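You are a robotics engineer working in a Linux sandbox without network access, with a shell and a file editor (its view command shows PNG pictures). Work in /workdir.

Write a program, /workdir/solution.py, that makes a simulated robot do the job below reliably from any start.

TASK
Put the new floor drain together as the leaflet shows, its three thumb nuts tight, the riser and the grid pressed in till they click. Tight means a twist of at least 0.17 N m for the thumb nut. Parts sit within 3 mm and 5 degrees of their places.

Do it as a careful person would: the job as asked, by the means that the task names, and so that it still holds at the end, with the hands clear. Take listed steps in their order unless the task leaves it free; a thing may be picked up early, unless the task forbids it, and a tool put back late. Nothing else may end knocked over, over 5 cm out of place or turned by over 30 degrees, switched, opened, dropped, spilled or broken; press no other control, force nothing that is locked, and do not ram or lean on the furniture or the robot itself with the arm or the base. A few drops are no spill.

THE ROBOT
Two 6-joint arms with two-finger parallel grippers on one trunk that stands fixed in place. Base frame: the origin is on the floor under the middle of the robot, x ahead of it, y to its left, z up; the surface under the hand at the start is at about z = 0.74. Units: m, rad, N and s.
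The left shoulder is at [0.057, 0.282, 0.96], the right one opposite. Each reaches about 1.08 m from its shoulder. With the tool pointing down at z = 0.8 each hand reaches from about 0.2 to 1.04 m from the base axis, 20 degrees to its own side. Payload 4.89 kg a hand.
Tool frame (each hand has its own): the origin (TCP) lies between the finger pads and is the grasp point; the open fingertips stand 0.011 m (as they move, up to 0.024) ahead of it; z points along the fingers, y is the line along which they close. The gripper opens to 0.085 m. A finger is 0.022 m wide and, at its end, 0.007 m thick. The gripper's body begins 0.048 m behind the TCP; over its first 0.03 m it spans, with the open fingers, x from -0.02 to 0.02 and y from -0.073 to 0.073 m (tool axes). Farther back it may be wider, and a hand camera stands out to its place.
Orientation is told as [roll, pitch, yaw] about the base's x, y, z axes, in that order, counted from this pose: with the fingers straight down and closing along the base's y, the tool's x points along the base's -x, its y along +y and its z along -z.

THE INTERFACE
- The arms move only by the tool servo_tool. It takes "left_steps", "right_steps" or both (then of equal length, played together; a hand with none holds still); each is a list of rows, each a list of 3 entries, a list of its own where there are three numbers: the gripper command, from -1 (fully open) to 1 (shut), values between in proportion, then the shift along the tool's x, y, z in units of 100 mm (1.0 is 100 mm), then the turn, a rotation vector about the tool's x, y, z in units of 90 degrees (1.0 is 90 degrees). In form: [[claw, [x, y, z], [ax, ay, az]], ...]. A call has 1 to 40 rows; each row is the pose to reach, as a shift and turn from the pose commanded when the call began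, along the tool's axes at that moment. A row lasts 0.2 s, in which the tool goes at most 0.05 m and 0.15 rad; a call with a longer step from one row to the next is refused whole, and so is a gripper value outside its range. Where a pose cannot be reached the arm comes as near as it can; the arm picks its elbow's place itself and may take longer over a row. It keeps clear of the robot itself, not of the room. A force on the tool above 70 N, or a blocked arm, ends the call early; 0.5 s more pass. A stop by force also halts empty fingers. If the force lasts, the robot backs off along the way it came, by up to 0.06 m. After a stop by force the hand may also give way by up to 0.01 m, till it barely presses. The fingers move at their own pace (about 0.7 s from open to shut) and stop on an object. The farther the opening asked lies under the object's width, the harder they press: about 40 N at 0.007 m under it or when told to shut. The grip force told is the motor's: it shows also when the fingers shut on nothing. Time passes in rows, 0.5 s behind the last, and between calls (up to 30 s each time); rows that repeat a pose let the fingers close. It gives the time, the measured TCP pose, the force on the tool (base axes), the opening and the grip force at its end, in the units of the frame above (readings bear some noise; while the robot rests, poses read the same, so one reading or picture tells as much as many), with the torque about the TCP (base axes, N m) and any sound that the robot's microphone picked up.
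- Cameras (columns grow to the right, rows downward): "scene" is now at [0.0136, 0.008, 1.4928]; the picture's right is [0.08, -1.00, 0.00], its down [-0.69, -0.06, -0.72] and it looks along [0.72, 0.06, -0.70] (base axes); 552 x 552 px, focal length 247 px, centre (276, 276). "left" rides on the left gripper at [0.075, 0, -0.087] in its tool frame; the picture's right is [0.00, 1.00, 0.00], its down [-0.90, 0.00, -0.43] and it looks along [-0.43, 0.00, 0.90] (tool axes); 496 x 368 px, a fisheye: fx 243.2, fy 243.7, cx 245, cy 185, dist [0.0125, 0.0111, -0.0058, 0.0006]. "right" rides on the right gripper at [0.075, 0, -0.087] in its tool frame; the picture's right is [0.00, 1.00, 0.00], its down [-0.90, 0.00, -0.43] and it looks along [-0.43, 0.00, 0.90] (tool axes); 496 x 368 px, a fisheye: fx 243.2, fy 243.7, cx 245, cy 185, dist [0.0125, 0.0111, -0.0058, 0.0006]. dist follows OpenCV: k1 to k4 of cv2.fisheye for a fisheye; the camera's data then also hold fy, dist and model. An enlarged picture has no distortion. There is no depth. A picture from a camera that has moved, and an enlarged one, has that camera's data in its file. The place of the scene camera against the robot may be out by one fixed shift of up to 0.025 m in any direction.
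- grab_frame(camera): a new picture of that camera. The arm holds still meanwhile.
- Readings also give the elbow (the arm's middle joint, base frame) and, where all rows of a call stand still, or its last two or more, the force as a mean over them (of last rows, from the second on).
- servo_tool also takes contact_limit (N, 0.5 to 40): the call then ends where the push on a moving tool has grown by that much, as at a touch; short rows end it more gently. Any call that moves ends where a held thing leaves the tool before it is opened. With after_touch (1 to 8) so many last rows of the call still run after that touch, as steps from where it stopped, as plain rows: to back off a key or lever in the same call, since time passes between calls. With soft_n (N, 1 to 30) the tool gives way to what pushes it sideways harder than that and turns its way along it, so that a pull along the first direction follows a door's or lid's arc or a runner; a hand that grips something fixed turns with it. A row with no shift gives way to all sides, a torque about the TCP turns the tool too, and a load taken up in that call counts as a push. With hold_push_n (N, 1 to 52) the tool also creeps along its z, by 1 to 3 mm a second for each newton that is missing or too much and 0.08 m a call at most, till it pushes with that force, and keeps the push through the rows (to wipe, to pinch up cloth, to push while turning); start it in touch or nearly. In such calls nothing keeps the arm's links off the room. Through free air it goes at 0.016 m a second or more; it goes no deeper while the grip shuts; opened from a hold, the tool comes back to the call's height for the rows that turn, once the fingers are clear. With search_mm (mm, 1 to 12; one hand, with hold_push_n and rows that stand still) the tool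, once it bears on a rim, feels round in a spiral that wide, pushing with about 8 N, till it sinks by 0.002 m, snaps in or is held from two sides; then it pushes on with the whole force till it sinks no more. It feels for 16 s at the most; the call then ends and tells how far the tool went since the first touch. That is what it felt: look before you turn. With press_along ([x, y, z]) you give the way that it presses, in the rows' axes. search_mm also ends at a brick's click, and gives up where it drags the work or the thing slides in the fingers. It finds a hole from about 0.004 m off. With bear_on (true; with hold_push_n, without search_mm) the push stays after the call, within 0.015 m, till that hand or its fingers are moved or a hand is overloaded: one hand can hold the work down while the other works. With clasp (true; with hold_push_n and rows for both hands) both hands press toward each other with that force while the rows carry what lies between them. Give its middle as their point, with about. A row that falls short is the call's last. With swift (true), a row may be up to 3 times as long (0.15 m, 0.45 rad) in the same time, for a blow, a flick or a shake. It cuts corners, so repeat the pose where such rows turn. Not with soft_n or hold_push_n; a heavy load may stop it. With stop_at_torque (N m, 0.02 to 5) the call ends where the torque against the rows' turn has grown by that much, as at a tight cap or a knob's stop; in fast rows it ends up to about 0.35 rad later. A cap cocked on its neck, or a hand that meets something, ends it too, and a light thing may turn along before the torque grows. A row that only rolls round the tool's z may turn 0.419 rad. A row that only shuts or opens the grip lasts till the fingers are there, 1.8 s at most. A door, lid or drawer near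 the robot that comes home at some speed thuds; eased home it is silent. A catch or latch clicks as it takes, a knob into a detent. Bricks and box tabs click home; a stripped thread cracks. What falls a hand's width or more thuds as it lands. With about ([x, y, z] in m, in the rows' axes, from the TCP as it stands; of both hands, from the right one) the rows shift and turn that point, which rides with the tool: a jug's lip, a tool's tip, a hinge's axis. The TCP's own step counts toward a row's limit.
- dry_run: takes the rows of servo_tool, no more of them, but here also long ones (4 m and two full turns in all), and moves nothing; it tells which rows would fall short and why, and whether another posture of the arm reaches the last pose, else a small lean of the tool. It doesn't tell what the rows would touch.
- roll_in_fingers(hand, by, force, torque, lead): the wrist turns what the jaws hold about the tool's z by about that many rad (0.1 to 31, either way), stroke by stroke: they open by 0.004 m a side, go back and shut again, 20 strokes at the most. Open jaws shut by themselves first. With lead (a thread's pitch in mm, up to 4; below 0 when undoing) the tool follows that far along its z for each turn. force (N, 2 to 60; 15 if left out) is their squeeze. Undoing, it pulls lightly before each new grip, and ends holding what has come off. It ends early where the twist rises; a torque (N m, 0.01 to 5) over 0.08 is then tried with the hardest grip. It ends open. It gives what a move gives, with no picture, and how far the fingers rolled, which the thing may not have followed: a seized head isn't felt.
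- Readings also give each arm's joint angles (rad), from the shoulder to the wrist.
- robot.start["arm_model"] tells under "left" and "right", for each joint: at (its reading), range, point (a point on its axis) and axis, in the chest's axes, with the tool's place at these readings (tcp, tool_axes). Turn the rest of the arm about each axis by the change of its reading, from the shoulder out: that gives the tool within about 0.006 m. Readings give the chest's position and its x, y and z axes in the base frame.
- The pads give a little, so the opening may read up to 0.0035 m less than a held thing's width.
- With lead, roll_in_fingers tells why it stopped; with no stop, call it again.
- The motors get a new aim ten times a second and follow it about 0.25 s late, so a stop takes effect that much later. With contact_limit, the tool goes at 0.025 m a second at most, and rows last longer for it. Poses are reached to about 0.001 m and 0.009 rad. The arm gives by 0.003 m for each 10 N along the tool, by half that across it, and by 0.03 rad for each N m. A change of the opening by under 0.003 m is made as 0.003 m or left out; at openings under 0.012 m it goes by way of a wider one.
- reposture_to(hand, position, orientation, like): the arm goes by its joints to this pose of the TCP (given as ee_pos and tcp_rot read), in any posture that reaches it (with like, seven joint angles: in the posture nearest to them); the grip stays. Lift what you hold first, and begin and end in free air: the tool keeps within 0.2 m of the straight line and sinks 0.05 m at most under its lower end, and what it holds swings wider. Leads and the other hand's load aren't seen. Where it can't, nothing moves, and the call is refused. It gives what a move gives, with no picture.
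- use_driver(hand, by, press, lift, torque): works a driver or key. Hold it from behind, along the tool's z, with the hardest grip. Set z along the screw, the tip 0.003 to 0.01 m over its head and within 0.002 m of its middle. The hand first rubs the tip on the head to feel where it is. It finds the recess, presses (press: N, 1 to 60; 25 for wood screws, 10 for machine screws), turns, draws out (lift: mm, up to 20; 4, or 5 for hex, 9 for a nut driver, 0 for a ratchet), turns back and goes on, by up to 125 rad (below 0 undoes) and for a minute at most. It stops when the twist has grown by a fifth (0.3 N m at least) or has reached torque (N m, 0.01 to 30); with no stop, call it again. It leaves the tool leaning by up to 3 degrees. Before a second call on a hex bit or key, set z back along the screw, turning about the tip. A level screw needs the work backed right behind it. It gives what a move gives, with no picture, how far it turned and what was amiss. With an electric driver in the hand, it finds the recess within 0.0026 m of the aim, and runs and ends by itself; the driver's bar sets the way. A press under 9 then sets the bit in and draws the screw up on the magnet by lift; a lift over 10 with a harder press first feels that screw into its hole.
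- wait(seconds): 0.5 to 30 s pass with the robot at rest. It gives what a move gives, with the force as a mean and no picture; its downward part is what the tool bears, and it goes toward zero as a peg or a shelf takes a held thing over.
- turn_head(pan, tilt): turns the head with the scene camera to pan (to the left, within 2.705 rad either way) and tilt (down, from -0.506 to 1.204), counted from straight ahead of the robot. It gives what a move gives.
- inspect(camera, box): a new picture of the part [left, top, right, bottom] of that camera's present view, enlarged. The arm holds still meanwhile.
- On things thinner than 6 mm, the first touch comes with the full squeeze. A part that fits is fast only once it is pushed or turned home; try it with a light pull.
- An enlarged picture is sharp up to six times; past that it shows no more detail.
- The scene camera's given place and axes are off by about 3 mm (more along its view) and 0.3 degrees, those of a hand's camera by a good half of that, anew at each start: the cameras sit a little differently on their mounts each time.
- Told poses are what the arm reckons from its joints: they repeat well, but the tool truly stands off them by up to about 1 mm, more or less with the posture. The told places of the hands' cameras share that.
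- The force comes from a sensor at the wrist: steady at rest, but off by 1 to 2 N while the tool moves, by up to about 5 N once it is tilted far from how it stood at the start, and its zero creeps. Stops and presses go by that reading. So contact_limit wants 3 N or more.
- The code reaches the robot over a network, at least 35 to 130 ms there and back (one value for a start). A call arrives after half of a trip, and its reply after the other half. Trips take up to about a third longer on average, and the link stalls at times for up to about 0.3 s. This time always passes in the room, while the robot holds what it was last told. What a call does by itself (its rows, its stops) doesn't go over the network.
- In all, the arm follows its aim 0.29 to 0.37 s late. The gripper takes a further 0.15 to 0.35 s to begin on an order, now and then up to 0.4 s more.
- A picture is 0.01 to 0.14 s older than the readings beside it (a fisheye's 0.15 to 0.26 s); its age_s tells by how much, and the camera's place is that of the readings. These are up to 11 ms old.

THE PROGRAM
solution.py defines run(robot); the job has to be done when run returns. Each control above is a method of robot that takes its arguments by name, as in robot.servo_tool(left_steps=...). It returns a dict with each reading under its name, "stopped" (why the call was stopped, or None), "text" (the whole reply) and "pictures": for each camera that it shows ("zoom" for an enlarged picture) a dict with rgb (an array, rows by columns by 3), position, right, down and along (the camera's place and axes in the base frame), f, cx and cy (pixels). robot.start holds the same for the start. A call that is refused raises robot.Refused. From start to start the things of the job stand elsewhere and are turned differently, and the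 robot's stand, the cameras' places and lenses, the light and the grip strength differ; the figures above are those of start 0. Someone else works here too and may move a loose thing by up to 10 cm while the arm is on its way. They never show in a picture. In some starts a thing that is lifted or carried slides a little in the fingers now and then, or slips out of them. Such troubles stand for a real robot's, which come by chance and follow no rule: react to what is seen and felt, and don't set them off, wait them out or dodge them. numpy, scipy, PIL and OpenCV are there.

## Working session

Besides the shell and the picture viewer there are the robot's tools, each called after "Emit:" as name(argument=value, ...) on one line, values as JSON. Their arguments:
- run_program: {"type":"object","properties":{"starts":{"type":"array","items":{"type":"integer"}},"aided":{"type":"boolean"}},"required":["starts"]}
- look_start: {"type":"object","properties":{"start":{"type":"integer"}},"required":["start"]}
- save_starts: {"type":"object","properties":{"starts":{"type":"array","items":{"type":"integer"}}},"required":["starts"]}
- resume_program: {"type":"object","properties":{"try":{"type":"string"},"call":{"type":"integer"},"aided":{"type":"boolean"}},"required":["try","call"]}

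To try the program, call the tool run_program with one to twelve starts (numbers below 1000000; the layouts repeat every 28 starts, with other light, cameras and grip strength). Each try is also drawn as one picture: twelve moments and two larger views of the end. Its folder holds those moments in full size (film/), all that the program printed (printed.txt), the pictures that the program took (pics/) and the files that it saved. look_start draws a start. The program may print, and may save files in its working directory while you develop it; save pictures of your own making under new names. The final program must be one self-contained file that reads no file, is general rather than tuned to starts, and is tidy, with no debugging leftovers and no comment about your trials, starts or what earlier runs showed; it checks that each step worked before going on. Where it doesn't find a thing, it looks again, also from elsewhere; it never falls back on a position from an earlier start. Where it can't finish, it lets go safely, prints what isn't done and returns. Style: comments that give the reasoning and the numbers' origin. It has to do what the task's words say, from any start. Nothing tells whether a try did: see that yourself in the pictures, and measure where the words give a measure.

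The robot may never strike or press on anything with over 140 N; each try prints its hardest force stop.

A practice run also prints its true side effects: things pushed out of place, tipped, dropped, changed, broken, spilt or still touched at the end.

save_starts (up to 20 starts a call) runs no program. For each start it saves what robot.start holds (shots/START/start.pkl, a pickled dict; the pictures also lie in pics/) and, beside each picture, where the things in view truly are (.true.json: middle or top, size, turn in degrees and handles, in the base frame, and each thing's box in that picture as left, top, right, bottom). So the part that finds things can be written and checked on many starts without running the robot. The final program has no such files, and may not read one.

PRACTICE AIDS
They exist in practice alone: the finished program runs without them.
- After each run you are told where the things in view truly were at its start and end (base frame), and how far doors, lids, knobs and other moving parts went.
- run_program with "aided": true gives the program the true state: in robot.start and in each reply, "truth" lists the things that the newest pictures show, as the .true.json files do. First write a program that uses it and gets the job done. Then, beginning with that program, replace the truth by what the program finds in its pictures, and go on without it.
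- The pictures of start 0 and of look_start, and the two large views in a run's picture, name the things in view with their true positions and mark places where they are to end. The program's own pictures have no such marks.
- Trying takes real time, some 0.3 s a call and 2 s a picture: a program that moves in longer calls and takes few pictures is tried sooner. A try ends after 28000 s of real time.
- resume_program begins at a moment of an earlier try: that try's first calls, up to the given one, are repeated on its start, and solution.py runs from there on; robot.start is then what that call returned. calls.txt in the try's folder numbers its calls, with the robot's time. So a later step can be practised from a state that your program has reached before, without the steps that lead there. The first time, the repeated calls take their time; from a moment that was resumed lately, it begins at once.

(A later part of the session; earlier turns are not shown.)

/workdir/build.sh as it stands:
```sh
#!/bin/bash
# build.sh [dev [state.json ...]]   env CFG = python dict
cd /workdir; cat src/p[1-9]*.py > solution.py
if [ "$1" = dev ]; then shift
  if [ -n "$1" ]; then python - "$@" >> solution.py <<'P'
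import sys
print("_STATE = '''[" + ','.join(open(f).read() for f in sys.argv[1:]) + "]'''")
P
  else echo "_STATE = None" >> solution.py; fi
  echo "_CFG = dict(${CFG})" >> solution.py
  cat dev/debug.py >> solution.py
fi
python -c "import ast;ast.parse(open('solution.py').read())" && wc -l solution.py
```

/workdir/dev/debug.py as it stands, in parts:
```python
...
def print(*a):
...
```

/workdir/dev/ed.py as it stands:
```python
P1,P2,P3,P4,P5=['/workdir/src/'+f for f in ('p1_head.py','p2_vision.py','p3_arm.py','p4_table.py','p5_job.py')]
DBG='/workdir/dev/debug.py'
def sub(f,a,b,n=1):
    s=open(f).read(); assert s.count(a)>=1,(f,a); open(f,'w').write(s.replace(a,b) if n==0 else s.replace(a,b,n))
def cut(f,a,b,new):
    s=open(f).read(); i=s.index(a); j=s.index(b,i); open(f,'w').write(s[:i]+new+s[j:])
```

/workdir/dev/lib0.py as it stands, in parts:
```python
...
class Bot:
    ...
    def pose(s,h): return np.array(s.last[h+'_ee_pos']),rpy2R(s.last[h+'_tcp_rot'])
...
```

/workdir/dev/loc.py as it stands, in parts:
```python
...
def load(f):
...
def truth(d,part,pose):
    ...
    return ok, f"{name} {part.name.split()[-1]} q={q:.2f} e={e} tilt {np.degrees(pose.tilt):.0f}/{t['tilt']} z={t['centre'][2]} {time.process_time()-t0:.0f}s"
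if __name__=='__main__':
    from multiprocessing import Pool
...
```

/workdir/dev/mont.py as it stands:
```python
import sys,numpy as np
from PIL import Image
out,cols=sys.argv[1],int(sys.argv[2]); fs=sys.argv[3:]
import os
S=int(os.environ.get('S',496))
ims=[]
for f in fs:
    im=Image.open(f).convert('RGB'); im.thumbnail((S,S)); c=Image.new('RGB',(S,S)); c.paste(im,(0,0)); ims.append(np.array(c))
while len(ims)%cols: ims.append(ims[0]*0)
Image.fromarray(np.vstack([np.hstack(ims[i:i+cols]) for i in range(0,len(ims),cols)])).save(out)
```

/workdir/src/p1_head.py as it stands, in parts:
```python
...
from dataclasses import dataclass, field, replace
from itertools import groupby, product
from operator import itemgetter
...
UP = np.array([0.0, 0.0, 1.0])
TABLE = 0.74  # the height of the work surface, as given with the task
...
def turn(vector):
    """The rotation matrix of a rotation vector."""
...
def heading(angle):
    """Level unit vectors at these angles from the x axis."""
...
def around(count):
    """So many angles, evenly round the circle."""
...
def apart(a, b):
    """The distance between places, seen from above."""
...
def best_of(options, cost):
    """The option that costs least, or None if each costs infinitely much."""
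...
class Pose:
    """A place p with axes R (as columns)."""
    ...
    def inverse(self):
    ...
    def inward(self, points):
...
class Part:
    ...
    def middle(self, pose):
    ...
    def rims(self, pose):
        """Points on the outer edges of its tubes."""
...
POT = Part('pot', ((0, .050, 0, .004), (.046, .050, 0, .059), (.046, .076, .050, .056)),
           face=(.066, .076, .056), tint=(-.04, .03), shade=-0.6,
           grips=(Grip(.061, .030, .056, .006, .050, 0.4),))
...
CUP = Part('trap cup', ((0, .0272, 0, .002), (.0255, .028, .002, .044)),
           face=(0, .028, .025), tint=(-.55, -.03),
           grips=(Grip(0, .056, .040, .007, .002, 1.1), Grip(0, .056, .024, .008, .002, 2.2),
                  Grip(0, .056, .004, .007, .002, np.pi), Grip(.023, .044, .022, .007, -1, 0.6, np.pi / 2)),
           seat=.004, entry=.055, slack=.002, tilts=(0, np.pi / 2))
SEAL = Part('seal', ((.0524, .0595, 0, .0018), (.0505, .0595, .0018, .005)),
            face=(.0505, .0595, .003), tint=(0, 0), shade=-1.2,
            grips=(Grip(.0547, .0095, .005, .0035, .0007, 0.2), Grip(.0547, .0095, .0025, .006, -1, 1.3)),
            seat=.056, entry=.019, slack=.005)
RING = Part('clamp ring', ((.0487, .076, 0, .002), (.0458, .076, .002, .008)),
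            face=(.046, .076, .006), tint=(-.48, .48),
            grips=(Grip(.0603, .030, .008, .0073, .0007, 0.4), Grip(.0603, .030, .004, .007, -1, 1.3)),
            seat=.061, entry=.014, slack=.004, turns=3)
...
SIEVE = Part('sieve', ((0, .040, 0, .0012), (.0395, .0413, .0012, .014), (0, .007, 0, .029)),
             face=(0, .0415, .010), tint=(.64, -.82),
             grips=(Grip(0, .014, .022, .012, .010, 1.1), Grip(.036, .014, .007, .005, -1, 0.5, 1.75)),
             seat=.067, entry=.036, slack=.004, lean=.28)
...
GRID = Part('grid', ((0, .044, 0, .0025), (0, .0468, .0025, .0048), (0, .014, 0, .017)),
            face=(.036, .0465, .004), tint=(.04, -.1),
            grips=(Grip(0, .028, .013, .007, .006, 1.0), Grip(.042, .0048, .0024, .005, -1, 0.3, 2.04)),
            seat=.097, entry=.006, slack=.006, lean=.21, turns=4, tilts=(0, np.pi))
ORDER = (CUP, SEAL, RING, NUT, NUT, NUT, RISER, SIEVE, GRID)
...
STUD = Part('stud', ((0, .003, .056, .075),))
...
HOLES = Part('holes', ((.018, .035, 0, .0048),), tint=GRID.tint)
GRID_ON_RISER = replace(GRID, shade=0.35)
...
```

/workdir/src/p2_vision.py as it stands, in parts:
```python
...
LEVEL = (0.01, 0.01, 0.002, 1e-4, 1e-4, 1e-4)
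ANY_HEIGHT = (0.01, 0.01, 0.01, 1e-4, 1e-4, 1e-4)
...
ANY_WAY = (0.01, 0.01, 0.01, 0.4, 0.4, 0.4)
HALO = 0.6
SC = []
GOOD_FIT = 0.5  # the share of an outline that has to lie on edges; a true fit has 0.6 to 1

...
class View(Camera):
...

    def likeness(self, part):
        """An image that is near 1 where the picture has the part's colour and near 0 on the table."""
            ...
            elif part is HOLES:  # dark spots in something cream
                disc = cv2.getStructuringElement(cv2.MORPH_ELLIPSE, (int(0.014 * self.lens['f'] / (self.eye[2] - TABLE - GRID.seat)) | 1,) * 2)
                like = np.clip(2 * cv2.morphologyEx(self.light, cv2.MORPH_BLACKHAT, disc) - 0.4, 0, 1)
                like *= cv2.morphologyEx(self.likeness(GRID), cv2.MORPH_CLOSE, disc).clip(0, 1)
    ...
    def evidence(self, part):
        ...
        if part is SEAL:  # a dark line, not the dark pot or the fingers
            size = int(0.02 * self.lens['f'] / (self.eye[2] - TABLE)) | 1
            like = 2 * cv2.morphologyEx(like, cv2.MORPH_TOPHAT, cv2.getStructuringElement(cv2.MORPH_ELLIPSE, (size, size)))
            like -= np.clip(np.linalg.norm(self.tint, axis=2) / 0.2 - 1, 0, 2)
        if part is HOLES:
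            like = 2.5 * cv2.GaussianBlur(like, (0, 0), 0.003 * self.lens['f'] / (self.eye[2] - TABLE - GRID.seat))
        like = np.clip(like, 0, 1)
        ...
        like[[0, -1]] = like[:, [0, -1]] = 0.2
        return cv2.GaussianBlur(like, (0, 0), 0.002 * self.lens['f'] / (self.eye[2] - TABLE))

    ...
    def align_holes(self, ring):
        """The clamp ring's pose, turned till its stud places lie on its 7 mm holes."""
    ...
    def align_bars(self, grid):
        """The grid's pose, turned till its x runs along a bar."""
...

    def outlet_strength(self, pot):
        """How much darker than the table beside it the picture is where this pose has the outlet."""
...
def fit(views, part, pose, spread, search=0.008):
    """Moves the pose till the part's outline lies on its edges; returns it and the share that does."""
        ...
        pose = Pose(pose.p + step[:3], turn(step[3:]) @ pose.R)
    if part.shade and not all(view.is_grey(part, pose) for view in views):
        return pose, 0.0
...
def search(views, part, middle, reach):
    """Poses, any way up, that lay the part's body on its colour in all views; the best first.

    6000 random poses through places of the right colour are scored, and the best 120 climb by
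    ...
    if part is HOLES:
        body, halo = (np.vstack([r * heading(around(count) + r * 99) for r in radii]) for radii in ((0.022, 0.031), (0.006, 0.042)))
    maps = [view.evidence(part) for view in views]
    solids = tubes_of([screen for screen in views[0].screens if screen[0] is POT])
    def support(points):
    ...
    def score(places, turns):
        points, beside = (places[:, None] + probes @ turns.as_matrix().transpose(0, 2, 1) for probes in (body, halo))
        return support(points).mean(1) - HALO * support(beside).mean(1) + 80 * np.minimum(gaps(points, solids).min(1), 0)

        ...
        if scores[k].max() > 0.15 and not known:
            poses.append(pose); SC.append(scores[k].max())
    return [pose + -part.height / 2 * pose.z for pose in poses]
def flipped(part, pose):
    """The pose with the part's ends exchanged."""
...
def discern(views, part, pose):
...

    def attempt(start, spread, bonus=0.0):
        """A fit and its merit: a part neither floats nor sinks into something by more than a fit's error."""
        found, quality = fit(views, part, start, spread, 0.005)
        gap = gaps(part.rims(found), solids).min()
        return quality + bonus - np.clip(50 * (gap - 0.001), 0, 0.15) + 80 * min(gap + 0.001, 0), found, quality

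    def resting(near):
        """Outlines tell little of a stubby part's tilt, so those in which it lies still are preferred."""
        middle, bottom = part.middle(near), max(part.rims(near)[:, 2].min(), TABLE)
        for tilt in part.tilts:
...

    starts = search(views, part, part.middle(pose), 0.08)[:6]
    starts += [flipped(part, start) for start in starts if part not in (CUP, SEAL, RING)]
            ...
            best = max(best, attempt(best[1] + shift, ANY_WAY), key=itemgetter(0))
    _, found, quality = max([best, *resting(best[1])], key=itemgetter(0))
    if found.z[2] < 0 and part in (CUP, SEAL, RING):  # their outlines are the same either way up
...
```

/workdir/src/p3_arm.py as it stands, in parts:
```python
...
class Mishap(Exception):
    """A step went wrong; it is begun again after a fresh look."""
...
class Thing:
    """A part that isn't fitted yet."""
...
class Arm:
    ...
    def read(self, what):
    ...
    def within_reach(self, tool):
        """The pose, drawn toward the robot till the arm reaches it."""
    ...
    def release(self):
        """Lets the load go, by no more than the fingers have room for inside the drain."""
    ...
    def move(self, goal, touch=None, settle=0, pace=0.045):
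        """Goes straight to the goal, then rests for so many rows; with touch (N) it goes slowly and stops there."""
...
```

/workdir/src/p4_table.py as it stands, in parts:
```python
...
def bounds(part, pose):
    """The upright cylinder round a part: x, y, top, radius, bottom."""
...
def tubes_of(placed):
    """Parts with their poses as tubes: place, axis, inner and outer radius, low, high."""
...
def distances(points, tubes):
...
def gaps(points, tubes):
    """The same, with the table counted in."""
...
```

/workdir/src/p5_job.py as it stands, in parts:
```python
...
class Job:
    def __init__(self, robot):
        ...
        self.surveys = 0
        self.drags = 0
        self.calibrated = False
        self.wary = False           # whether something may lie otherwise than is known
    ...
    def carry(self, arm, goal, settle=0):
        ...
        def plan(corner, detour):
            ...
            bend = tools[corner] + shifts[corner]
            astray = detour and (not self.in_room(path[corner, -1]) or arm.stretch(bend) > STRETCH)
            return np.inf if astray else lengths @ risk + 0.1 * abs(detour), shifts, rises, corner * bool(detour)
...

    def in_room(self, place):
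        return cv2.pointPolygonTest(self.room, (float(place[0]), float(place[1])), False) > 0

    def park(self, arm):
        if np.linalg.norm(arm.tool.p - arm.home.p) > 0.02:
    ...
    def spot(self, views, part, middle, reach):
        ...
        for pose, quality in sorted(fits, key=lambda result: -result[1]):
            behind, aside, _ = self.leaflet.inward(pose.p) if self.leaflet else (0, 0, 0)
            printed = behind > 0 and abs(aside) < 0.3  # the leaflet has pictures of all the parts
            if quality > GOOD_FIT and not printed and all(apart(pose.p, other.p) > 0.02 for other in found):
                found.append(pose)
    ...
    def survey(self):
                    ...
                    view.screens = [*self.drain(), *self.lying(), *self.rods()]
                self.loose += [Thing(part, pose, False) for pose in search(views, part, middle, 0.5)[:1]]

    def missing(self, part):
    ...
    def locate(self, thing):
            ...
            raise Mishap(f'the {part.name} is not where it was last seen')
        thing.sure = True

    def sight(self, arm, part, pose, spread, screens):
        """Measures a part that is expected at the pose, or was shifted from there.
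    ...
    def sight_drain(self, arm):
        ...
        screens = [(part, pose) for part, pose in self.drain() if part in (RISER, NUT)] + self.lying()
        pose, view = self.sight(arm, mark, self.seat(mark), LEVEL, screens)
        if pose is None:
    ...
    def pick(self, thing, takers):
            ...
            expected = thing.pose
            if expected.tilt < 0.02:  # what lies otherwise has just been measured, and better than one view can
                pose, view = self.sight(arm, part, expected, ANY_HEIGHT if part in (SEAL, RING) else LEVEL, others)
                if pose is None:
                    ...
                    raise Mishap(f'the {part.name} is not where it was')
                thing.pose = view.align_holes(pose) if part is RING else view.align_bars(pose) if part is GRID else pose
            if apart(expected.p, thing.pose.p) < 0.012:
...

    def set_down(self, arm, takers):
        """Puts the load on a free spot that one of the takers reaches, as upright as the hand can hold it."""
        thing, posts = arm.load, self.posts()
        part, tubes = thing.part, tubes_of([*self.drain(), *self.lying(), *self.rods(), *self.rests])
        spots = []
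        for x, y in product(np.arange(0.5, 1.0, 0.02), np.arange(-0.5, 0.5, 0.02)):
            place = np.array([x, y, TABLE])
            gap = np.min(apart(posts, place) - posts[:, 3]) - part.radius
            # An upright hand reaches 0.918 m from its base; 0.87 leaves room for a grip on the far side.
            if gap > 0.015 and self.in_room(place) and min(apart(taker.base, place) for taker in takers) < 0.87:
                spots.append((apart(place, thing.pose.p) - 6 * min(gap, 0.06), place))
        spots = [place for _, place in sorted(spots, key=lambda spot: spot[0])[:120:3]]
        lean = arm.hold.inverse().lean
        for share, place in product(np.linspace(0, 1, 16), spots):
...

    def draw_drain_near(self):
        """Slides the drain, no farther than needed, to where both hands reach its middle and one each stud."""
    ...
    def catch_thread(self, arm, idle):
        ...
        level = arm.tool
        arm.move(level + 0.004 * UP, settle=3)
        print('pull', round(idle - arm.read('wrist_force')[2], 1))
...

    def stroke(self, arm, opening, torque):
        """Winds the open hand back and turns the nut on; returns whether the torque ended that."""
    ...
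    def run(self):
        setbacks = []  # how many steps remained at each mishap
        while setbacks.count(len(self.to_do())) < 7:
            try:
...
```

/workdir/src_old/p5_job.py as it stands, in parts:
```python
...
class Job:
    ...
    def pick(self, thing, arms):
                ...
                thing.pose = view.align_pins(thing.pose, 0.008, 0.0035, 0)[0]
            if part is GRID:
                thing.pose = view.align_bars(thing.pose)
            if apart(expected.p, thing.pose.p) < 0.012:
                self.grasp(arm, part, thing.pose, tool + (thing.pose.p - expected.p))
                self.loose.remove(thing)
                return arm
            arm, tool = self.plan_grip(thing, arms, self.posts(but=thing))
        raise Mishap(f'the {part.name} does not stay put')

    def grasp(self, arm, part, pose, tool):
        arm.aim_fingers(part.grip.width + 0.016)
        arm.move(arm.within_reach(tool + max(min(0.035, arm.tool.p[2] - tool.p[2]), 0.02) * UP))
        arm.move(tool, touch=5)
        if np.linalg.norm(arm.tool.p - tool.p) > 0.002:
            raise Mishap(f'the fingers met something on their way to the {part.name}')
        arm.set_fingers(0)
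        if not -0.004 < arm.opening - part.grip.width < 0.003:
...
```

View /tmp/m.jpg

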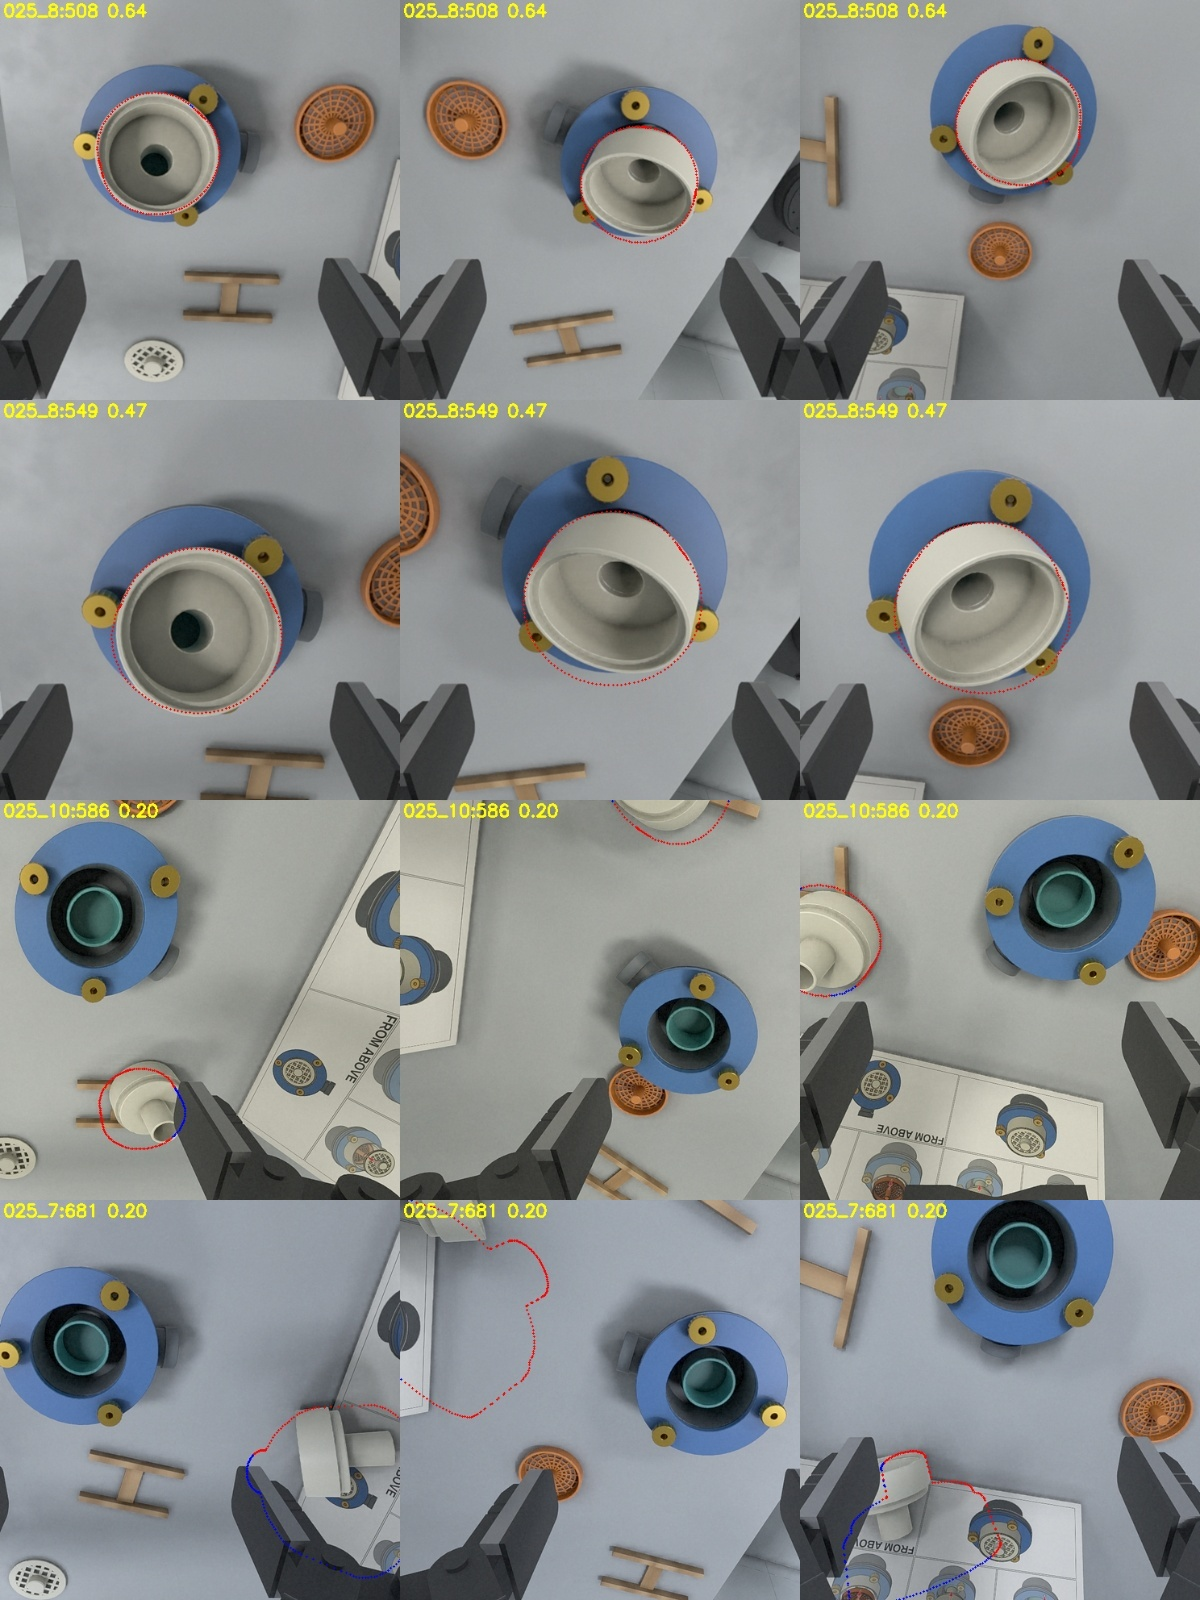

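```bash
cd /workdir; cat > /tmp/t1.py <<'E'
import sys; sys.argv=['x']
src=open('/workdir/dev/loc.py').read().replace("if __name__=='__main__'","if 0"); exec(src)
for f in ('508','549'):
    d,views,part=load(f'/workdir/runs/025_start8/loc_{f}.pkl')
    t=truth(d,part,Pose(*d['pose'])); print(t)
    solids = tubes_of([s for s in views[0].screens if s[0] not in (STUD, CUP)])
    res=[]
    for a in around(16):
        R=turn(np.radians(t['tilt'])*heading(a)); p=Pose(t['centre']-part.height/2*R[:,2],R)
        o,q=fit(views,part,p,ANY_WAY,0.005)
        res.append((q,a,o))
    q,a,o=max(res,key=lambda r:r[0])
    print(q,np.degrees(o.tilt),(part.middle(o)-t['centre'])*1e3, gaps(part.rims(o),solids).min()*1e3)
    for s in views[0].screens: print('  ',s[0].name, round(distances(part.rims(o),tubes_of([s])).min()*1e3,1),end='')
    print()
    SC.clear(); st=search(views,part,part.middle(Pose(*d['pose'])),0.08)
    for s,c in list(zip(st,SC))[:10]: print(round(c,2), round(np.degrees(s.tilt)), (part.middle(s)-t['centre'])*1e3, round(np.degrees(np.arccos(s.z@o.z))))
E
python /tmp/t1.py
```

```text
{'name': 'drain riser', 'centre': [0.798, -0.094, 0.817], 'size': [0.1, 0.1, 0.084], 'yaw': -42.0, 'tilt': 28, 'foot_top_z': [0.748, 0.886]}
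0.9212765957446809 28.395636422976466 [-0.4  0.  -2.4] -0.9184877074222969
   pot 3.5   trap cup -1.2   seal 6.2   clamp ring -0.7   outlet 19.5   stud 11.8   stud 15.0   stud 20.5   thumb nut -0.9   thumb nut 2.8   thumb nut 6.8   sieve 113.2   grid 278.8
0.68 164 [ 5.  18.5 45.7] 168
0.67 171 [ 2.1  5.6 46.7] 143
0.65 155 [10.9  1.4 40.8] 134
0.64 164 [-4.7  6.  38.4] 137
0.62 18 [ -7.   11.6 -11.9] 30
0.61 16 [ 1.6 20.3 -5.6] 43
0.61 29 [16.3  7.2 -4.7] 39
0.61 142 [13.  26.5 39.3] 167
0.6 32 [-12.2  14.1   0.8] 39
0.6 18 [10.2 16.  -5.3] 43
{'name': 'drain riser', 'centre': [0.798, -0.094, 0.817], 'size': [0.1, 0.1, 0.084], 'yaw': -42.0, 'tilt': 28, 'foot_top_z': [0.748, 0.886]}
0.8738049713193117 28.708808303383567 [-0.6 -0.  -1.1] -0.5175927848883738
   pot 3.7   trap cup -0.6   seal 7.0   clamp ring -0.3   outlet 20.0   stud 12.2   stud 15.3   stud 20.6   thumb nut -0.5   thumb nut 4.0   thumb nut 6.8   sieve 113.5   grid 279.1
0.64 167 [-3.4  9.1 47.9] 144
0.62 153 [ 1.5 23.4 45.6] 167
0.62 171 [ 4.5  5.3 40.8] 143
0.6 149 [-10.7  15.1  39.4] 140
0.59 17 [11.2 15.2 -2.9] 42
0.59 32 [17.2  4.6  0.1] 39
0.59 3 [  5.4   9.7 -15.7] 29
0.59 14 [ -4.1   9.7 -10.1] 25
0.58 27 [-5.7  1.7 -3.9] 12
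0.58 155 [-6.   6.  32.5] 130
```

```bash
cd /workdir; ls shots shots/2 shots/2/pics; S=330 python dev/mont.py /tmp/m.jpg 5 $(for i in 0 1 2 3 4 5 6 7 8 9 10 11 12 13; do ls shots/$i/pics/*scene.png; done)
```

```text
shots:
0
1
10
11
12
13
2
3
4
5
6
7
8
9

shots/2:
pics
start.pkl

shots/2/pics:
000_left.json
000_left.png
000_left.true.json
000_right.json
000_right.png
000_right.true.json
000_scene.json
000_scene.png
000_scene.true.json
```

View /tmp/m.jpg

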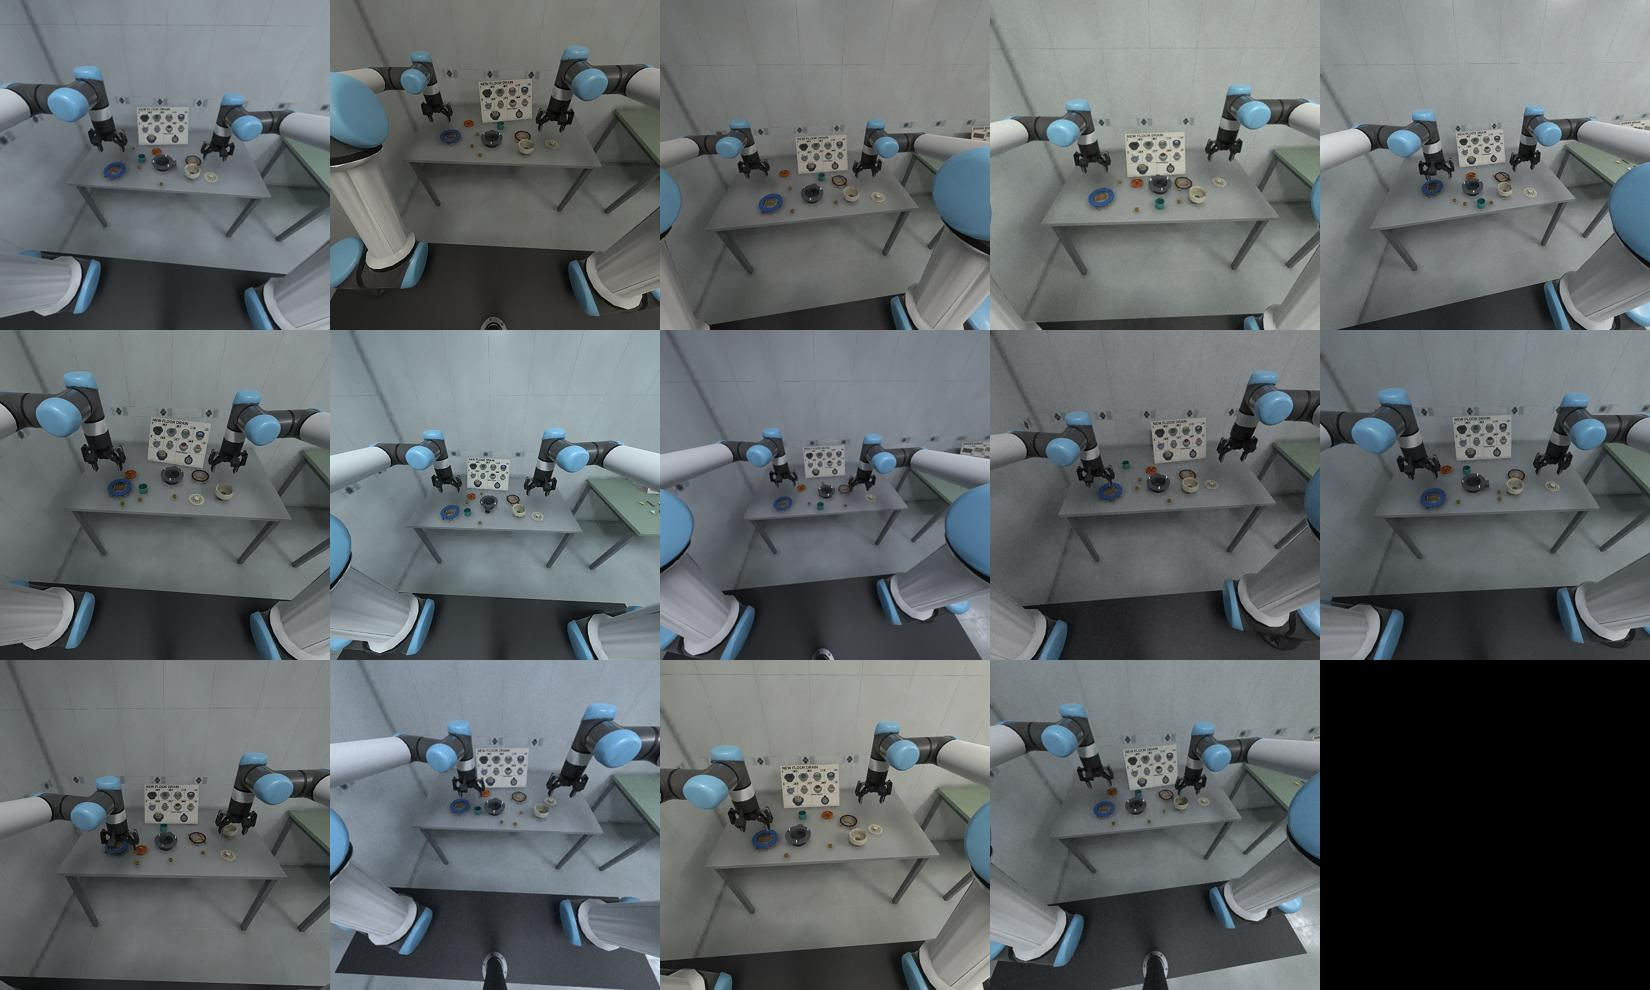

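```bash
cd /workdir; cp -r src src_bak2; python - <<'E'
exec(open('/workdir/dev/ed.py').read())
# vision
sub(P2,"HALO = 0.6\nSC = []\n","")
sub(P2,"poses.append(pose); SC.append(scores[k].max())","poses.append(pose)")
sub(P2,"        return support(points).mean(1) - HALO * support(beside).mean(1) + 80 * np.minimum(gaps(points, solids).min(1), 0)",
"        sunk = np.minimum(gaps(points, solids).min(1), 0)\n        return support(points).mean(1) - 0.6 * support(beside).mean(1) + 80 * sunk")
sub(P2,'''"""Poses, any way up, that lay the part's body on its colour in all views; the best first.
''','''"""Poses, any way up, that lay the part's body on its colour and a halo round it off that; the best first.
''')
sub(P2,"""        body, halo = (np.vstack([r * heading(around(count) + r * 99) for r in radii]) for radii in ((0.022, 0.031), (0.006, 0.042)))
""","""        body, halo = (np.vstack([inner * heading(around(count)), outer * heading(around(count) + np.pi / count)])
                      for inner, outer in ((0.022, 0.031), (0.006, 0.042)))
""")
sub(P2,"    if part.shade and not all(view.is_grey","    if part in (POT, SEAL) and not all(view.is_grey")
sub(P2,"""                disc = cv2.getStructuringElement(cv2.MORPH_ELLIPSE, (int(0.014 * self.lens['f'] / (self.eye[2] - TABLE - GRID.seat)) | 1,) * 2)
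""","""                disc = self.disc(0.014, GRID.seat)
""")
sub(P2,"""            size = int(0.02 * self.lens['f'] / (self.eye[2] - TABLE)) | 1
            like = 2 * cv2.morphologyEx(like, cv2.MORPH_TOPHAT, cv2.getStructuringElement(cv2.MORPH_ELLIPSE, (size, size)))
""","""            like = 2 * cv2.morphologyEx(like, cv2.MORPH_TOPHAT, self.disc(0.02))
""")
sub(P2,"0.003 * self.lens['f'] / (self.eye[2] - TABLE - GRID.seat))","self.span(0.003, GRID.seat))")
sub(P2,"0.002 * self.lens['f'] / (self.eye[2] - TABLE))","self.span(0.002))")
sub(P2,"""    def likeness(self, part):""",'''    def span(self, length, height=0.0):
        """About how many pixels a length covers at this height over the table."""
        return length * self.lens['f'] / (self.eye[2] - TABLE - height)

    def disc(self, width, height=0.0):
        return cv2.getStructuringElement(cv2.MORPH_ELLIPSE, (int(self.span(width, height)) | 1,) * 2)

    def likeness(self, part):''')
sub(P2,'''    def outlet_strength(self, pot):''','''    def align(self, part, pose):
        """The pose, turned the right way round if that matters for the part."""
        return self.align_holes(pose) if part is RING else self.align_bars(pose) if part is GRID else pose

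    def outlet_strength(self, pot):''')
cut(P2,"    def attempt(start, spread, bonus=0.0):","    def resting(near):",'''    def attempt(start, spread, bonus=0.0):
        """A fit and its merit: a part neither floats nor sinks into something by more than a fit's error."""
        found, quality = fit(views, part, start, spread, 0.005)
        gap = gaps(part.rims(found), solids).min()
        if part in (SIEVE, GRID) and found.z[2] > 0:  # flat as they are, they seldom turn over in a fall
            bonus += 0.05
        return quality + bonus - np.clip(50 * (gap - 0.001), 0, 0.15) + 80 * min(gap + 0.001, 0), found, quality

''')
cut(P2,"    starts = search(views, part, part.middle(pose), 0.08)[:6]","    _, found, quality = max([best",'''    if part is GRID:
        for start in search(views, HOLES, part.middle(pose), 0.08)[:1]:
            found, quality = fit(views, GRID_ON_RISER, start if start.z[2] > 0 else flipped(HOLES, start), ANY_WAY, 0.004)
            if quality > 0.6 and part.middle(found)[2] > TABLE + GRID.seat:
                return found, quality
    starts = search(views, part, part.middle(pose), 0.08)[:6]
    starts += [flipped(part, start) for start in starts if part not in (CUP, SEAL, RING)]
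    tries = sorted((attempt(start, ANY_WAY) for start in [pose, *starts]), key=itemgetter(0), reverse=True)
    for k, kick in enumerate(np.random.default_rng(0).normal(size=(48, 6))):
        if tries[0][2] < 0.75:  # a fit may have caught only some of the edges, so the best three are shaken
            axes = turn(0.25 * kick[3:]) @ tries[k % 3][1].R
            start = Pose(part.middle(tries[k % 3][1]) + 0.005 * kick[:3] - part.height / 2 * axes[:, 2], axes)
            tries[k % 3] = max(tries[k % 3], attempt(start, ANY_WAY), key=itemgetter(0))
            tries.sort(key=itemgetter(0), reverse=True)
    best = tries[0]
''')
sub(P2,"enumerate(np.random.default_rng(0).normal(size=(48, 6))):\n        if tries[0][2] < 0.75:  # a fit may have caught only some of the edges, so the best three are shaken\n            axes = turn(0.25 * kick[3:]) @ tries[k % 3][1].R\n            start = Pose(part.middle(tries[k % 3][1]) + 0.005 * kick[:3] - part.height / 2 * axes[:, 2], axes)\n            tries[k % 3] = max(tries[k % 3], attempt(start, ANY_WAY), key=itemgetter(0))\n",
"zip(cycle(range(min(len(tries), 3))), np.random.default_rng(0).normal(size=(48, 6))):\n        if tries[0][2] < 0.75:  # a fit may have caught only some of the edges, so the best three are shaken\n            axes = turn(0.25 * kick[3:]) @ tries[k][1].R\n            start = Pose(part.middle(tries[k][1]) + 0.005 * kick[:3] - part.height / 2 * axes[:, 2], axes)\n            tries[k] = max(tries[k], attempt(start, ANY_WAY), key=itemgetter(0))\n")
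sub(P2,"    best = tries[0]\n    _, found, quality = max([best, *resting(best[1])], key=itemgetter(0))","    _, found, quality = max([tries[0], *resting(tries[0][1])], key=itemgetter(0))")
sub(P1,"from itertools import groupby, product","from itertools import cycle, groupby, product")
# job
sub(P5,"self.sight(arm, mark, self.seat(mark), LEVEL, screens)","self.sight(arm, mark, self.seat(mark), LEVEL if self.calibrated else ANY_HEIGHT, screens)")
sub(P5,"        thing.sure = True\n\n    def sight(","        thing.pose, thing.sure, self.searches = views[-1].align(part, thing.pose), True, 0\n\n    def sight(")
sub(P5,"        self.drags = 0\n","        self.searches = 0           # blind searches since one last led to a part\n        self.drags = 0\n")
sub(P5,"                self.loose += [Thing(part, pose, False) for pose in search(views, part, middle, 0.5)[:1]]\n",
"""                places = search(views, part, middle, 0.5)[:2]
                places.insert(1, self.seat(part))  # in the drain it may not show from afar
                self.loose.append(Thing(part, places[self.searches % len(places)], False))
                self.searches += 1
""")
sub(P5,"thing.pose = view.align_holes(pose) if part is RING else view.align_bars(pose) if part is GRID else pose","thing.pose = view.align(part, pose)")
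sub(P5,"            if expected.tilt < 0.02:  # what lies otherwise has just been measured, and better than one view can\n",
"            # What lies aslant or in the drain has just been measured, and better than one view can.\n            if expected.tilt < 0.02 and apart(expected.p, self.pot.p) > 0.05:\n")
cut(P5,"    def in_room(self, place):","    def park(",'''    def outside(self, place):
        """How far a place lies outside the room."""
        return max(-cv2.pointPolygonTest(self.room, (float(place[0]), float(place[1])), True), 0)

''')
sub(P5,"(not self.in_room(path[corner, -1]) or","(self.outside(path[corner, -1]) or")
cut(P5,"        thing, posts = arm.load, self.posts()\n        part, tubes","        spots = [place for _, place in sorted",'''        thing, posts = arm.load, self.posts()
        part, tubes = thing.part, tubes_of([*self.drain(), *self.lying(), *self.rods(), *self.rests])
        spots = []
        for x, y in product(np.arange(0.5, 1.0, 0.015), np.arange(-0.55, 0.55, 0.015)):
            place = np.array([x, y, TABLE])
            gap = np.min(apart(posts, place) - posts[:, 3]) - part.radius
            # An upright hand reaches 0.918 m from its base; 0.87 leaves room for a grip on the far side.
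            reached = min(apart(taker.base, place) for taker in takers) < 0.87
            if gap > 0.003 and reached and self.outside(place) < part.radius and self.before_leaflet(place) > part.radius:
                spots.append((apart(place, thing.pose.p) - 6 * min(gap, 0.06) + 8 * self.outside(place), place))
''')
sub(P5,"[:120:3]]","[:200:5]]")
sub(P5,'''    def park(self, arm):''','''    def before_leaflet(self, place):
        """How far a place lies before the leaflet's foot; infinitely far if it lies beside it."""
        behind, aside, _ = self.leaflet.inward(place) if self.leaflet else (0, 1, 0)
        return -behind if abs(aside) < 0.3 else np.inf

    def park(self, arm):''')
sub(P5,"""            behind, aside, _ = self.leaflet.inward(pose.p) if self.leaflet else (0, 0, 0)
            printed = behind > 0 and abs(aside) < 0.3  # the leaflet has pictures of all the parts
""","""            printed = self.before_leaflet(pose.p) < 0  # the leaflet has pictures of all the parts
""")
cut(P5,"        arm.move(level + 0.004 * UP, settle=3)","    def stroke(",'''        for lift in (0.004, 0.007):
            arm.move(level + lift * UP, settle=3)
            print('pull', round(idle - arm.read('wrist_force')[2], 1))
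            if idle - arm.read('wrist_force')[2] > 1.2:  # tipping the pot takes about 2 N
                arm.move(level)
                return True
        return False

''')
sub(P5,"while setbacks.count(len(self.to_do())) < 7:","while setbacks.count(len(self.to_do())) < 10:")
E
./build.sh; cp /dev/null /tmp/x; time P="riser grid sieve seal" python dev/loc.py '023_start[39]' '025*'
```

```text
1681 solution.py
BAD 025_10:586 riser q=0.35 e=[-2.6  9.2 12.5] tilt 89/173 z=0.788 18s
BAD 025_7:681 riser q=0.21 e=[-56.3  30.9  48.7] tilt 35/113 z=0.801 21s
BAD 025_8:508 riser q=0.84 e=[-0.7  0.8 -3. ] tilt 27/28 z=0.817 11s
BAD 025_8:515 riser q=0.56 e=[ 2.9 11.4 -3. ] tilt 0/28 z=0.817 22s
BAD 025_8:549 riser q=0.47 e=[ 2.9 11.3 -2.4] tilt 0/28 z=0.817 22s
BAD 025_8:566 riser q=0.48 e=[ 3.  11.1 -2.5] tilt 0/28 z=0.817 22s
BAD 025_8:583 riser q=0.50 e=[14.6  6.6 -1.7] tilt 28/28 z=0.817 22s
48 of 55
real	3m21.332s
user	6m22.344s
sys	0m9.538s
```

```bash
cd /workdir; python - <<'E'
exec(open('/workdir/dev/ed.py').read())
cut(P2,"    for k, kick in zip(cycle(","    _, found, quality = max([tries[0]",'''    pivot = Pose(np.average([(low + high) / 2 for _, _, low, high in part.tubes],
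                            weights=[outer ** 2 * (high - low) for _, outer, low, high in part.tubes]) * UP)
    for k, kick in zip(cycle(range(min(len(tries), 4))), np.random.default_rng(0).normal(size=(64, 6))):
        if tries[0][2] < 0.75:  # a fit may have caught only some of the edges, so the best four are shaken
            start = tries[k][1] * pivot * Pose(0.003 * kick[:3], turn(0.3 * kick[3:])) * pivot.inverse()
            tries[k] = max(tries[k], attempt(start, ANY_WAY), key=itemgetter(0))
            tries.sort(key=itemgetter(0), reverse=True)
''')
E
./build.sh; time P="riser" python dev/loc.py '025_start8' -v
```

```text
1682 solution.py
ok  025_8:508 riser q=0.88 e=[-1.1 -0.2 -1.7] tilt 30/28 z=0.817 19s
ok  025_8:515 riser q=0.81 e=[-0.4 -0.4 -0.4] tilt 30/28 z=0.817 12s
ok  025_8:532 riser q=0.79 e=[-0.4  0.4 -2.4] tilt 27/28 z=0.817 17s
ok  025_8:549 riser q=0.87 e=[-0.6 -0.1 -0.8] tilt 29/28 z=0.817 11s
ok  025_8:566 riser q=0.84 e=[-0.8 -0.5 -0.9] tilt 29/28 z=0.817 17s
ok  025_8:583 riser q=0.87 e=[-0.6 -0.1 -1.2] tilt 29/28 z=0.817 7s
ok  025_8:600 riser q=0.82 e=[-0.4  0.4 -1.8] tilt 27/28 z=0.817 13s
7 of 7
real	0m51.787s
user	1m35.832s
sys	0m1.883s
```

```bash
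cd /workdir; python -m pyflakes solution.py 2>&1 | head; cat dev/plan.py | head -40; python dev/plan.py 0 | head -20; ls runs/025_start2/state* runs/025_start13/state*; ./sm 025_start13 | tail -12
```

```text
python3.13: No module named pyflakes
# offline check of the grip planner and the carry planner on saved starts
import pickle,sys,json,glob,time
exec(''.join(open(f).read() for f in sorted(glob.glob('src/p[1-9]*.py'))))
class R:
    Refused=KeyError
for n in sys.argv[1:]:
    r=R(); r.start=pickle.load(open(f'shots/{n}/start.pkl','rb')); job=Job(r)
    T=[]
    for f in glob.glob(f'shots/{n}/pics/*.true.json'):
        for t in json.load(open(f))['things']:
            if not any(t['name']==u['name'] and t['centre']==u['centre'] for u in T): T.append(t)
    for t in T:
        c=np.array(t['centre'])
        if 'pot' in t['name']:
            a=np.radians(t['yaw']+90); job.pot=Pose([*(c-0.011*heading(a))[:2],TABLE],turn(a*UP))
        elif 'rest' in t['name']: job.rests.append((REST,Pose([*c[:2],TABLE])))
        else:
            for p in set(ORDER):
                if p.name.split()[-1]==t['name'].split()[-1]: job.loose.append(Thing(p,Pose([*c[:2],TABLE+.012*(p in(SEAL,RING))])))
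    job.room=cv2.convexHull(np.float32([t.pose.p[:2] for t in job.loose]+[job.pot.p[:2]]))
    out=[]
    for th in sorted(job.loose,key=lambda t:ORDER.index(t.part)):
        t0=time.time()
        try:
            arm,g,tool,_=job.plan_grip(th,[a for a in job.arms if job.can_fit(a,th.part)],job.drain()+job.lying(th))
            out.append(f"{th.part.name.split()[-1]}:{arm.name[0]}{th.part.grips.index(g)}"+(f"/{tool.slant:.1f}" if tool.slant>.01 else ''))
        except Mishap as m: out.append(f'{th.part.name} FAIL {np.round(th.pose.p,2)}')
        job.loose.remove(th)
    print(n,np.round(job.pot.p[:2],2),' '.join(out),f'{time.time()-t0:.1f}s')
0 [0.77 0.09] cup:l0 seal:r0 ring:l0 nut:l0 nut:l0 nut:l0 riser:r0 sieve:l0/0.1 grid:r0 0.6s
runs/025_start13/state_022.json
runs/025_start13/state_047.json
runs/025_start13/state_073.json
runs/025_start13/state_155.json
runs/025_start13/state_169.json
runs/025_start13/state_188.json
runs/025_start13/state_192.json
runs/025_start13/state_210.json
runs/025_start13/state_253.json
runs/025_start13/state_266.json
runs/025_start13/state_292.json
runs/025_start2/state_022.json
runs/025_start2/state_044.json
runs/025_start2/state_063.json
runs/025_start2/state_065.json
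runs/025_start2/state_078.json
runs/025_start2/state_097.json
runs/025_start2/state_100.json
runs/025_start2/state_118.json
runs/025_start2/state_122.json
runs/025_start2/state_141.json
479 d230 seal q=0.95 [0.877,0.142,0.742] tilt=0.0 err [-1. -0.5 -0. ] tilt 0  plan l0 0.0/0.0 499 gap 2.2
515 d251 seal q=0.80 [0.735,0.040,0.798] tilt=0.0 err [-1.1 -0.1 0.4] tilt 0  plan l0 0.0/0.0
537 DROP ring near 0.065
572 d285 ring q=0.88 [0.779,0.127,0.782] tilt=31.1 err [-1.1 -0.4 0.3] tilt 31
590 d292 ring q=0.91 [0.779,0.127,0.781] tilt=31.1 err [-1.4 -0.3 -0.5] tilt 31  plan l1 0.2/0.4
602 LA: there is no free spot for the ring.
602 LA: there is no free spot for the ring.
602 LA: there is no free spot for the ring.
602 LA: there is no free spot for the ring.
602 LA: there is no free spot for the ring.
602 LA: there is no free spot for the ring.
604 Not done
```

```bash
cd /workdir; python - <<'E'
exec(open('/workdir/dev/ed.py').read())
cut(P5,"    def set_down(self, arm, takers):","    def draw_drain_near(",'''    def free_spots(self, thing, takers):
        """Places on the table for the thing that one of the takers reaches; near and roomy ones first."""
        posts, radius, spots = self.posts(), thing.part.radius, []
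        for x, y in product(np.arange(0.5, 1.0, 0.015), np.arange(-0.55, 0.55, 0.015)):
            place = np.array([x, y, TABLE])
            gap = np.min(apart(posts, place) - posts[:, 3]) - radius
            # An upright hand reaches 0.918 m from its base; 0.87 leaves room for a grip on the far side.
            reached = min(apart(taker.base, place) for taker in takers) < 0.87
            if gap > 0.003 and reached and self.outside(place) < radius < self.before_leaflet(place):
                spots.append((apart(place, thing.pose.p) - 6 * min(gap, 0.06) + 8 * self.outside(place), place))
        return [place for _, place in sorted(spots, key=itemgetter(0))[:200:5]]

    def plan_rest(self, arm, takers):
        """The tool's pose that sets the load on a free spot, as upright as the hand can hold it."""
        part, lean = arm.load.part, arm.hold.inverse().lean
        tubes = tubes_of([*self.drain(), *self.lying(), *self.rods(), *self.rests])
        for share, place in product(np.linspace(0, 1, 16), self.free_spots(arm.load, takers)):
            pose = Pose((0, 0, 0), turn(-share * lean))
            pose += -np.array([*part.middle(pose)[:2], bounds(part, pose)[4]])
            tool = best_of([Pose(place, turn(angle * UP)) * pose * arm.hold.inverse() for angle in around(24)],
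                           lambda tool: burden(arm, tool, arm.grip.width + 0.01, tubes))
            if tool:
                return tool
        return None

    def set_down(self, arm, takers):
        """Puts the load down where one of the takers can get it, failing that where any hand can."""
        thing, tool = arm.load, self.plan_rest(arm, takers) or self.plan_rest(arm, self.arms)
        if tool is None:
            raise Mishap(f'there is no free spot for the {thing.part.name}')
        self.carry(arm, tool)
        arm.move(tool + -0.004 * UP, touch=4)
        arm.release()
        planned = tool * arm.hold
        thing.sure = planned.tilt < 0.01 and arm.hold.slant < 0.3
        if planned.tilt < 0.01:
            thing.pose = Pose(planned.p)
        arm.move(arm.within_reach(arm.tool + -0.03 * arm.tool.z))

''')
E
cat > dev/rest.py <<'E'
# offline check of the set-down planner on saved starts
src=open('/workdir/dev/plan.py').read(); exec(src[:src.index('    out=[]')]+'''
    out=[]
    for th in sorted(job.loose,key=lambda t:ORDER.index(t.part)):
        part=th.part; res=''
        for arm in job.arms:
            for lean in (0,0.4):
                grip=part.grips[1 if lean and part in (SEAL,RING) else 0]
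                tool,_=list(ways_to_hold(part,th.pose,grip,[lean]))[0]
                arm.load,arm.grip,arm.hold=th,grip,tool.inverse()*th.pose
                t=job.plan_rest(arm,job.arms)
                res+='-' if t is None else f"{job.outside((t*arm.hold).p)*100:.0f}"+('t' if (t*arm.hold).tilt>.01 else '')
                arm.load=None
        out.append(f"{part.name.split()[-1]}:{res}")
        job.loose.remove(th)
    print(n,' '.join(out))
''')
E
time python dev/rest.py 0 1 2 3 4 5 6 7 8 9 10 11 12 13
```

```text
0 cup:0000 seal:00t00t ring:00t00t nut:0000 nut:0000 nut:0000 riser:0000 sieve:0000 grid:0000
1 cup:0000 seal:00t00t ring:44t00t nut:0000 nut:0000 nut:0000 riser:0000 sieve:0000 grid:0000
2 cup:0000 seal:00t00t ring:00t88t nut:0000 nut:0000 nut:0000 riser:0000 sieve:0000 grid:0000
3 cup:0000 seal:00t00t ring:00t00t nut:0000 nut:0000 nut:0000 riser:0000 sieve:0000 grid:0000
4 cup:0000 seal:00t00t ring:00t00t nut:0000 nut:0000 nut:0000 riser:0000 sieve:0000 grid:0000
5 cup:0000 seal:00t00t ring:00t00t nut:0000 nut:0000 nut:0000 riser:0011 sieve:0000 grid:0000
6 cup:0000 seal:00t00t ring:00t00t nut:0000 nut:0000 nut:0000 riser:0000 sieve:0000 grid:0000
7 cup:0000 seal:11t00t ring:00t00t nut:0000 nut:0000 nut:0000 riser:0011 sieve:0000 grid:1100
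8 cup:0000 seal:11t00t ring:66t00t nut:0000 nut:0000 nut:0000 riser:0000 sieve:0000 grid:-000
9 cup:0000 seal:00t00t ring:00t40t nut:0000 nut:0000 nut:0000 riser:0000 sieve:0000 grid:0000
10 cup:0000 seal:00t00t ring:00t00t nut:0000 nut:0000 nut:0000 riser:0000 sieve:0000 grid:-000
11 cup:0000 seal:00t00t ring:00t00t nut:0000 nut:0000 nut:0000 riser:0000 sieve:0000 grid:0000
12 cup:0000 seal:00t00t ring:00t00t nut:0000 nut:0000 nut:0000 riser:0000 sieve:0000 grid:0000
13 cup:0000 seal:00t00t ring:00t40t nut:0000 nut:0000 nut:0000 riser:0000 sieve:0000 grid:0000
real	1m10.030s
user	1m10.014s
sys	0m0.102s
```

```bash
cd /workdir; cat > /tmp/t2.py <<'E'
import json,glob,cv2,numpy as np
ims=[]
for n in range(14):
    c=json.load(open(f'shots/{n}/pics/000_scene.json')); im=cv2.imread(f'shots/{n}/pics/000_scene.png')
    T=json.load(open(f'shots/{n}/pics/000_scene.true.json'))['things']
    xs,ys=np.meshgrid(np.linspace(1.2,0.4,200),np.linspace(0.8,-0.8,400),indexing='ij')
    P=np.dstack([xs,ys,np.full_like(xs,.74)])-c['position']
    z=P@c['along']; u=c['cx']+c['f']*(P@c['right'])/z; v=c['cy']+c['f']*(P@c['down'])/z
    o=cv2.remap(im,np.float32(u),np.float32(v),1); o=np.clip(o*1.3,0,255).astype(np.uint8)
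    pts=np.array([[ (0.8-t['centre'][1])*250,(1.2-t['centre'][0])*250] for t in T if 'drain' in t['name'] or 'nut' in t['name'] or 'ring' in t['name'] or 'cup' in t['name'] or 'sieve' in t['name'] or 'seal' in t['name'] or 'grid' in t['name']])
    cv2.polylines(o,[cv2.convexHull(np.int32(pts))],True,(0,0,255),1)
    ims.append(o)
ims+= [ims[0]*0]*2
cv2.imwrite('/tmp/m.jpg',np.vstack([np.hstack(ims[i:i+4]) for i in range(0,16,4)]))
E
python /tmp/t2.py
```

```text
(no output)
```

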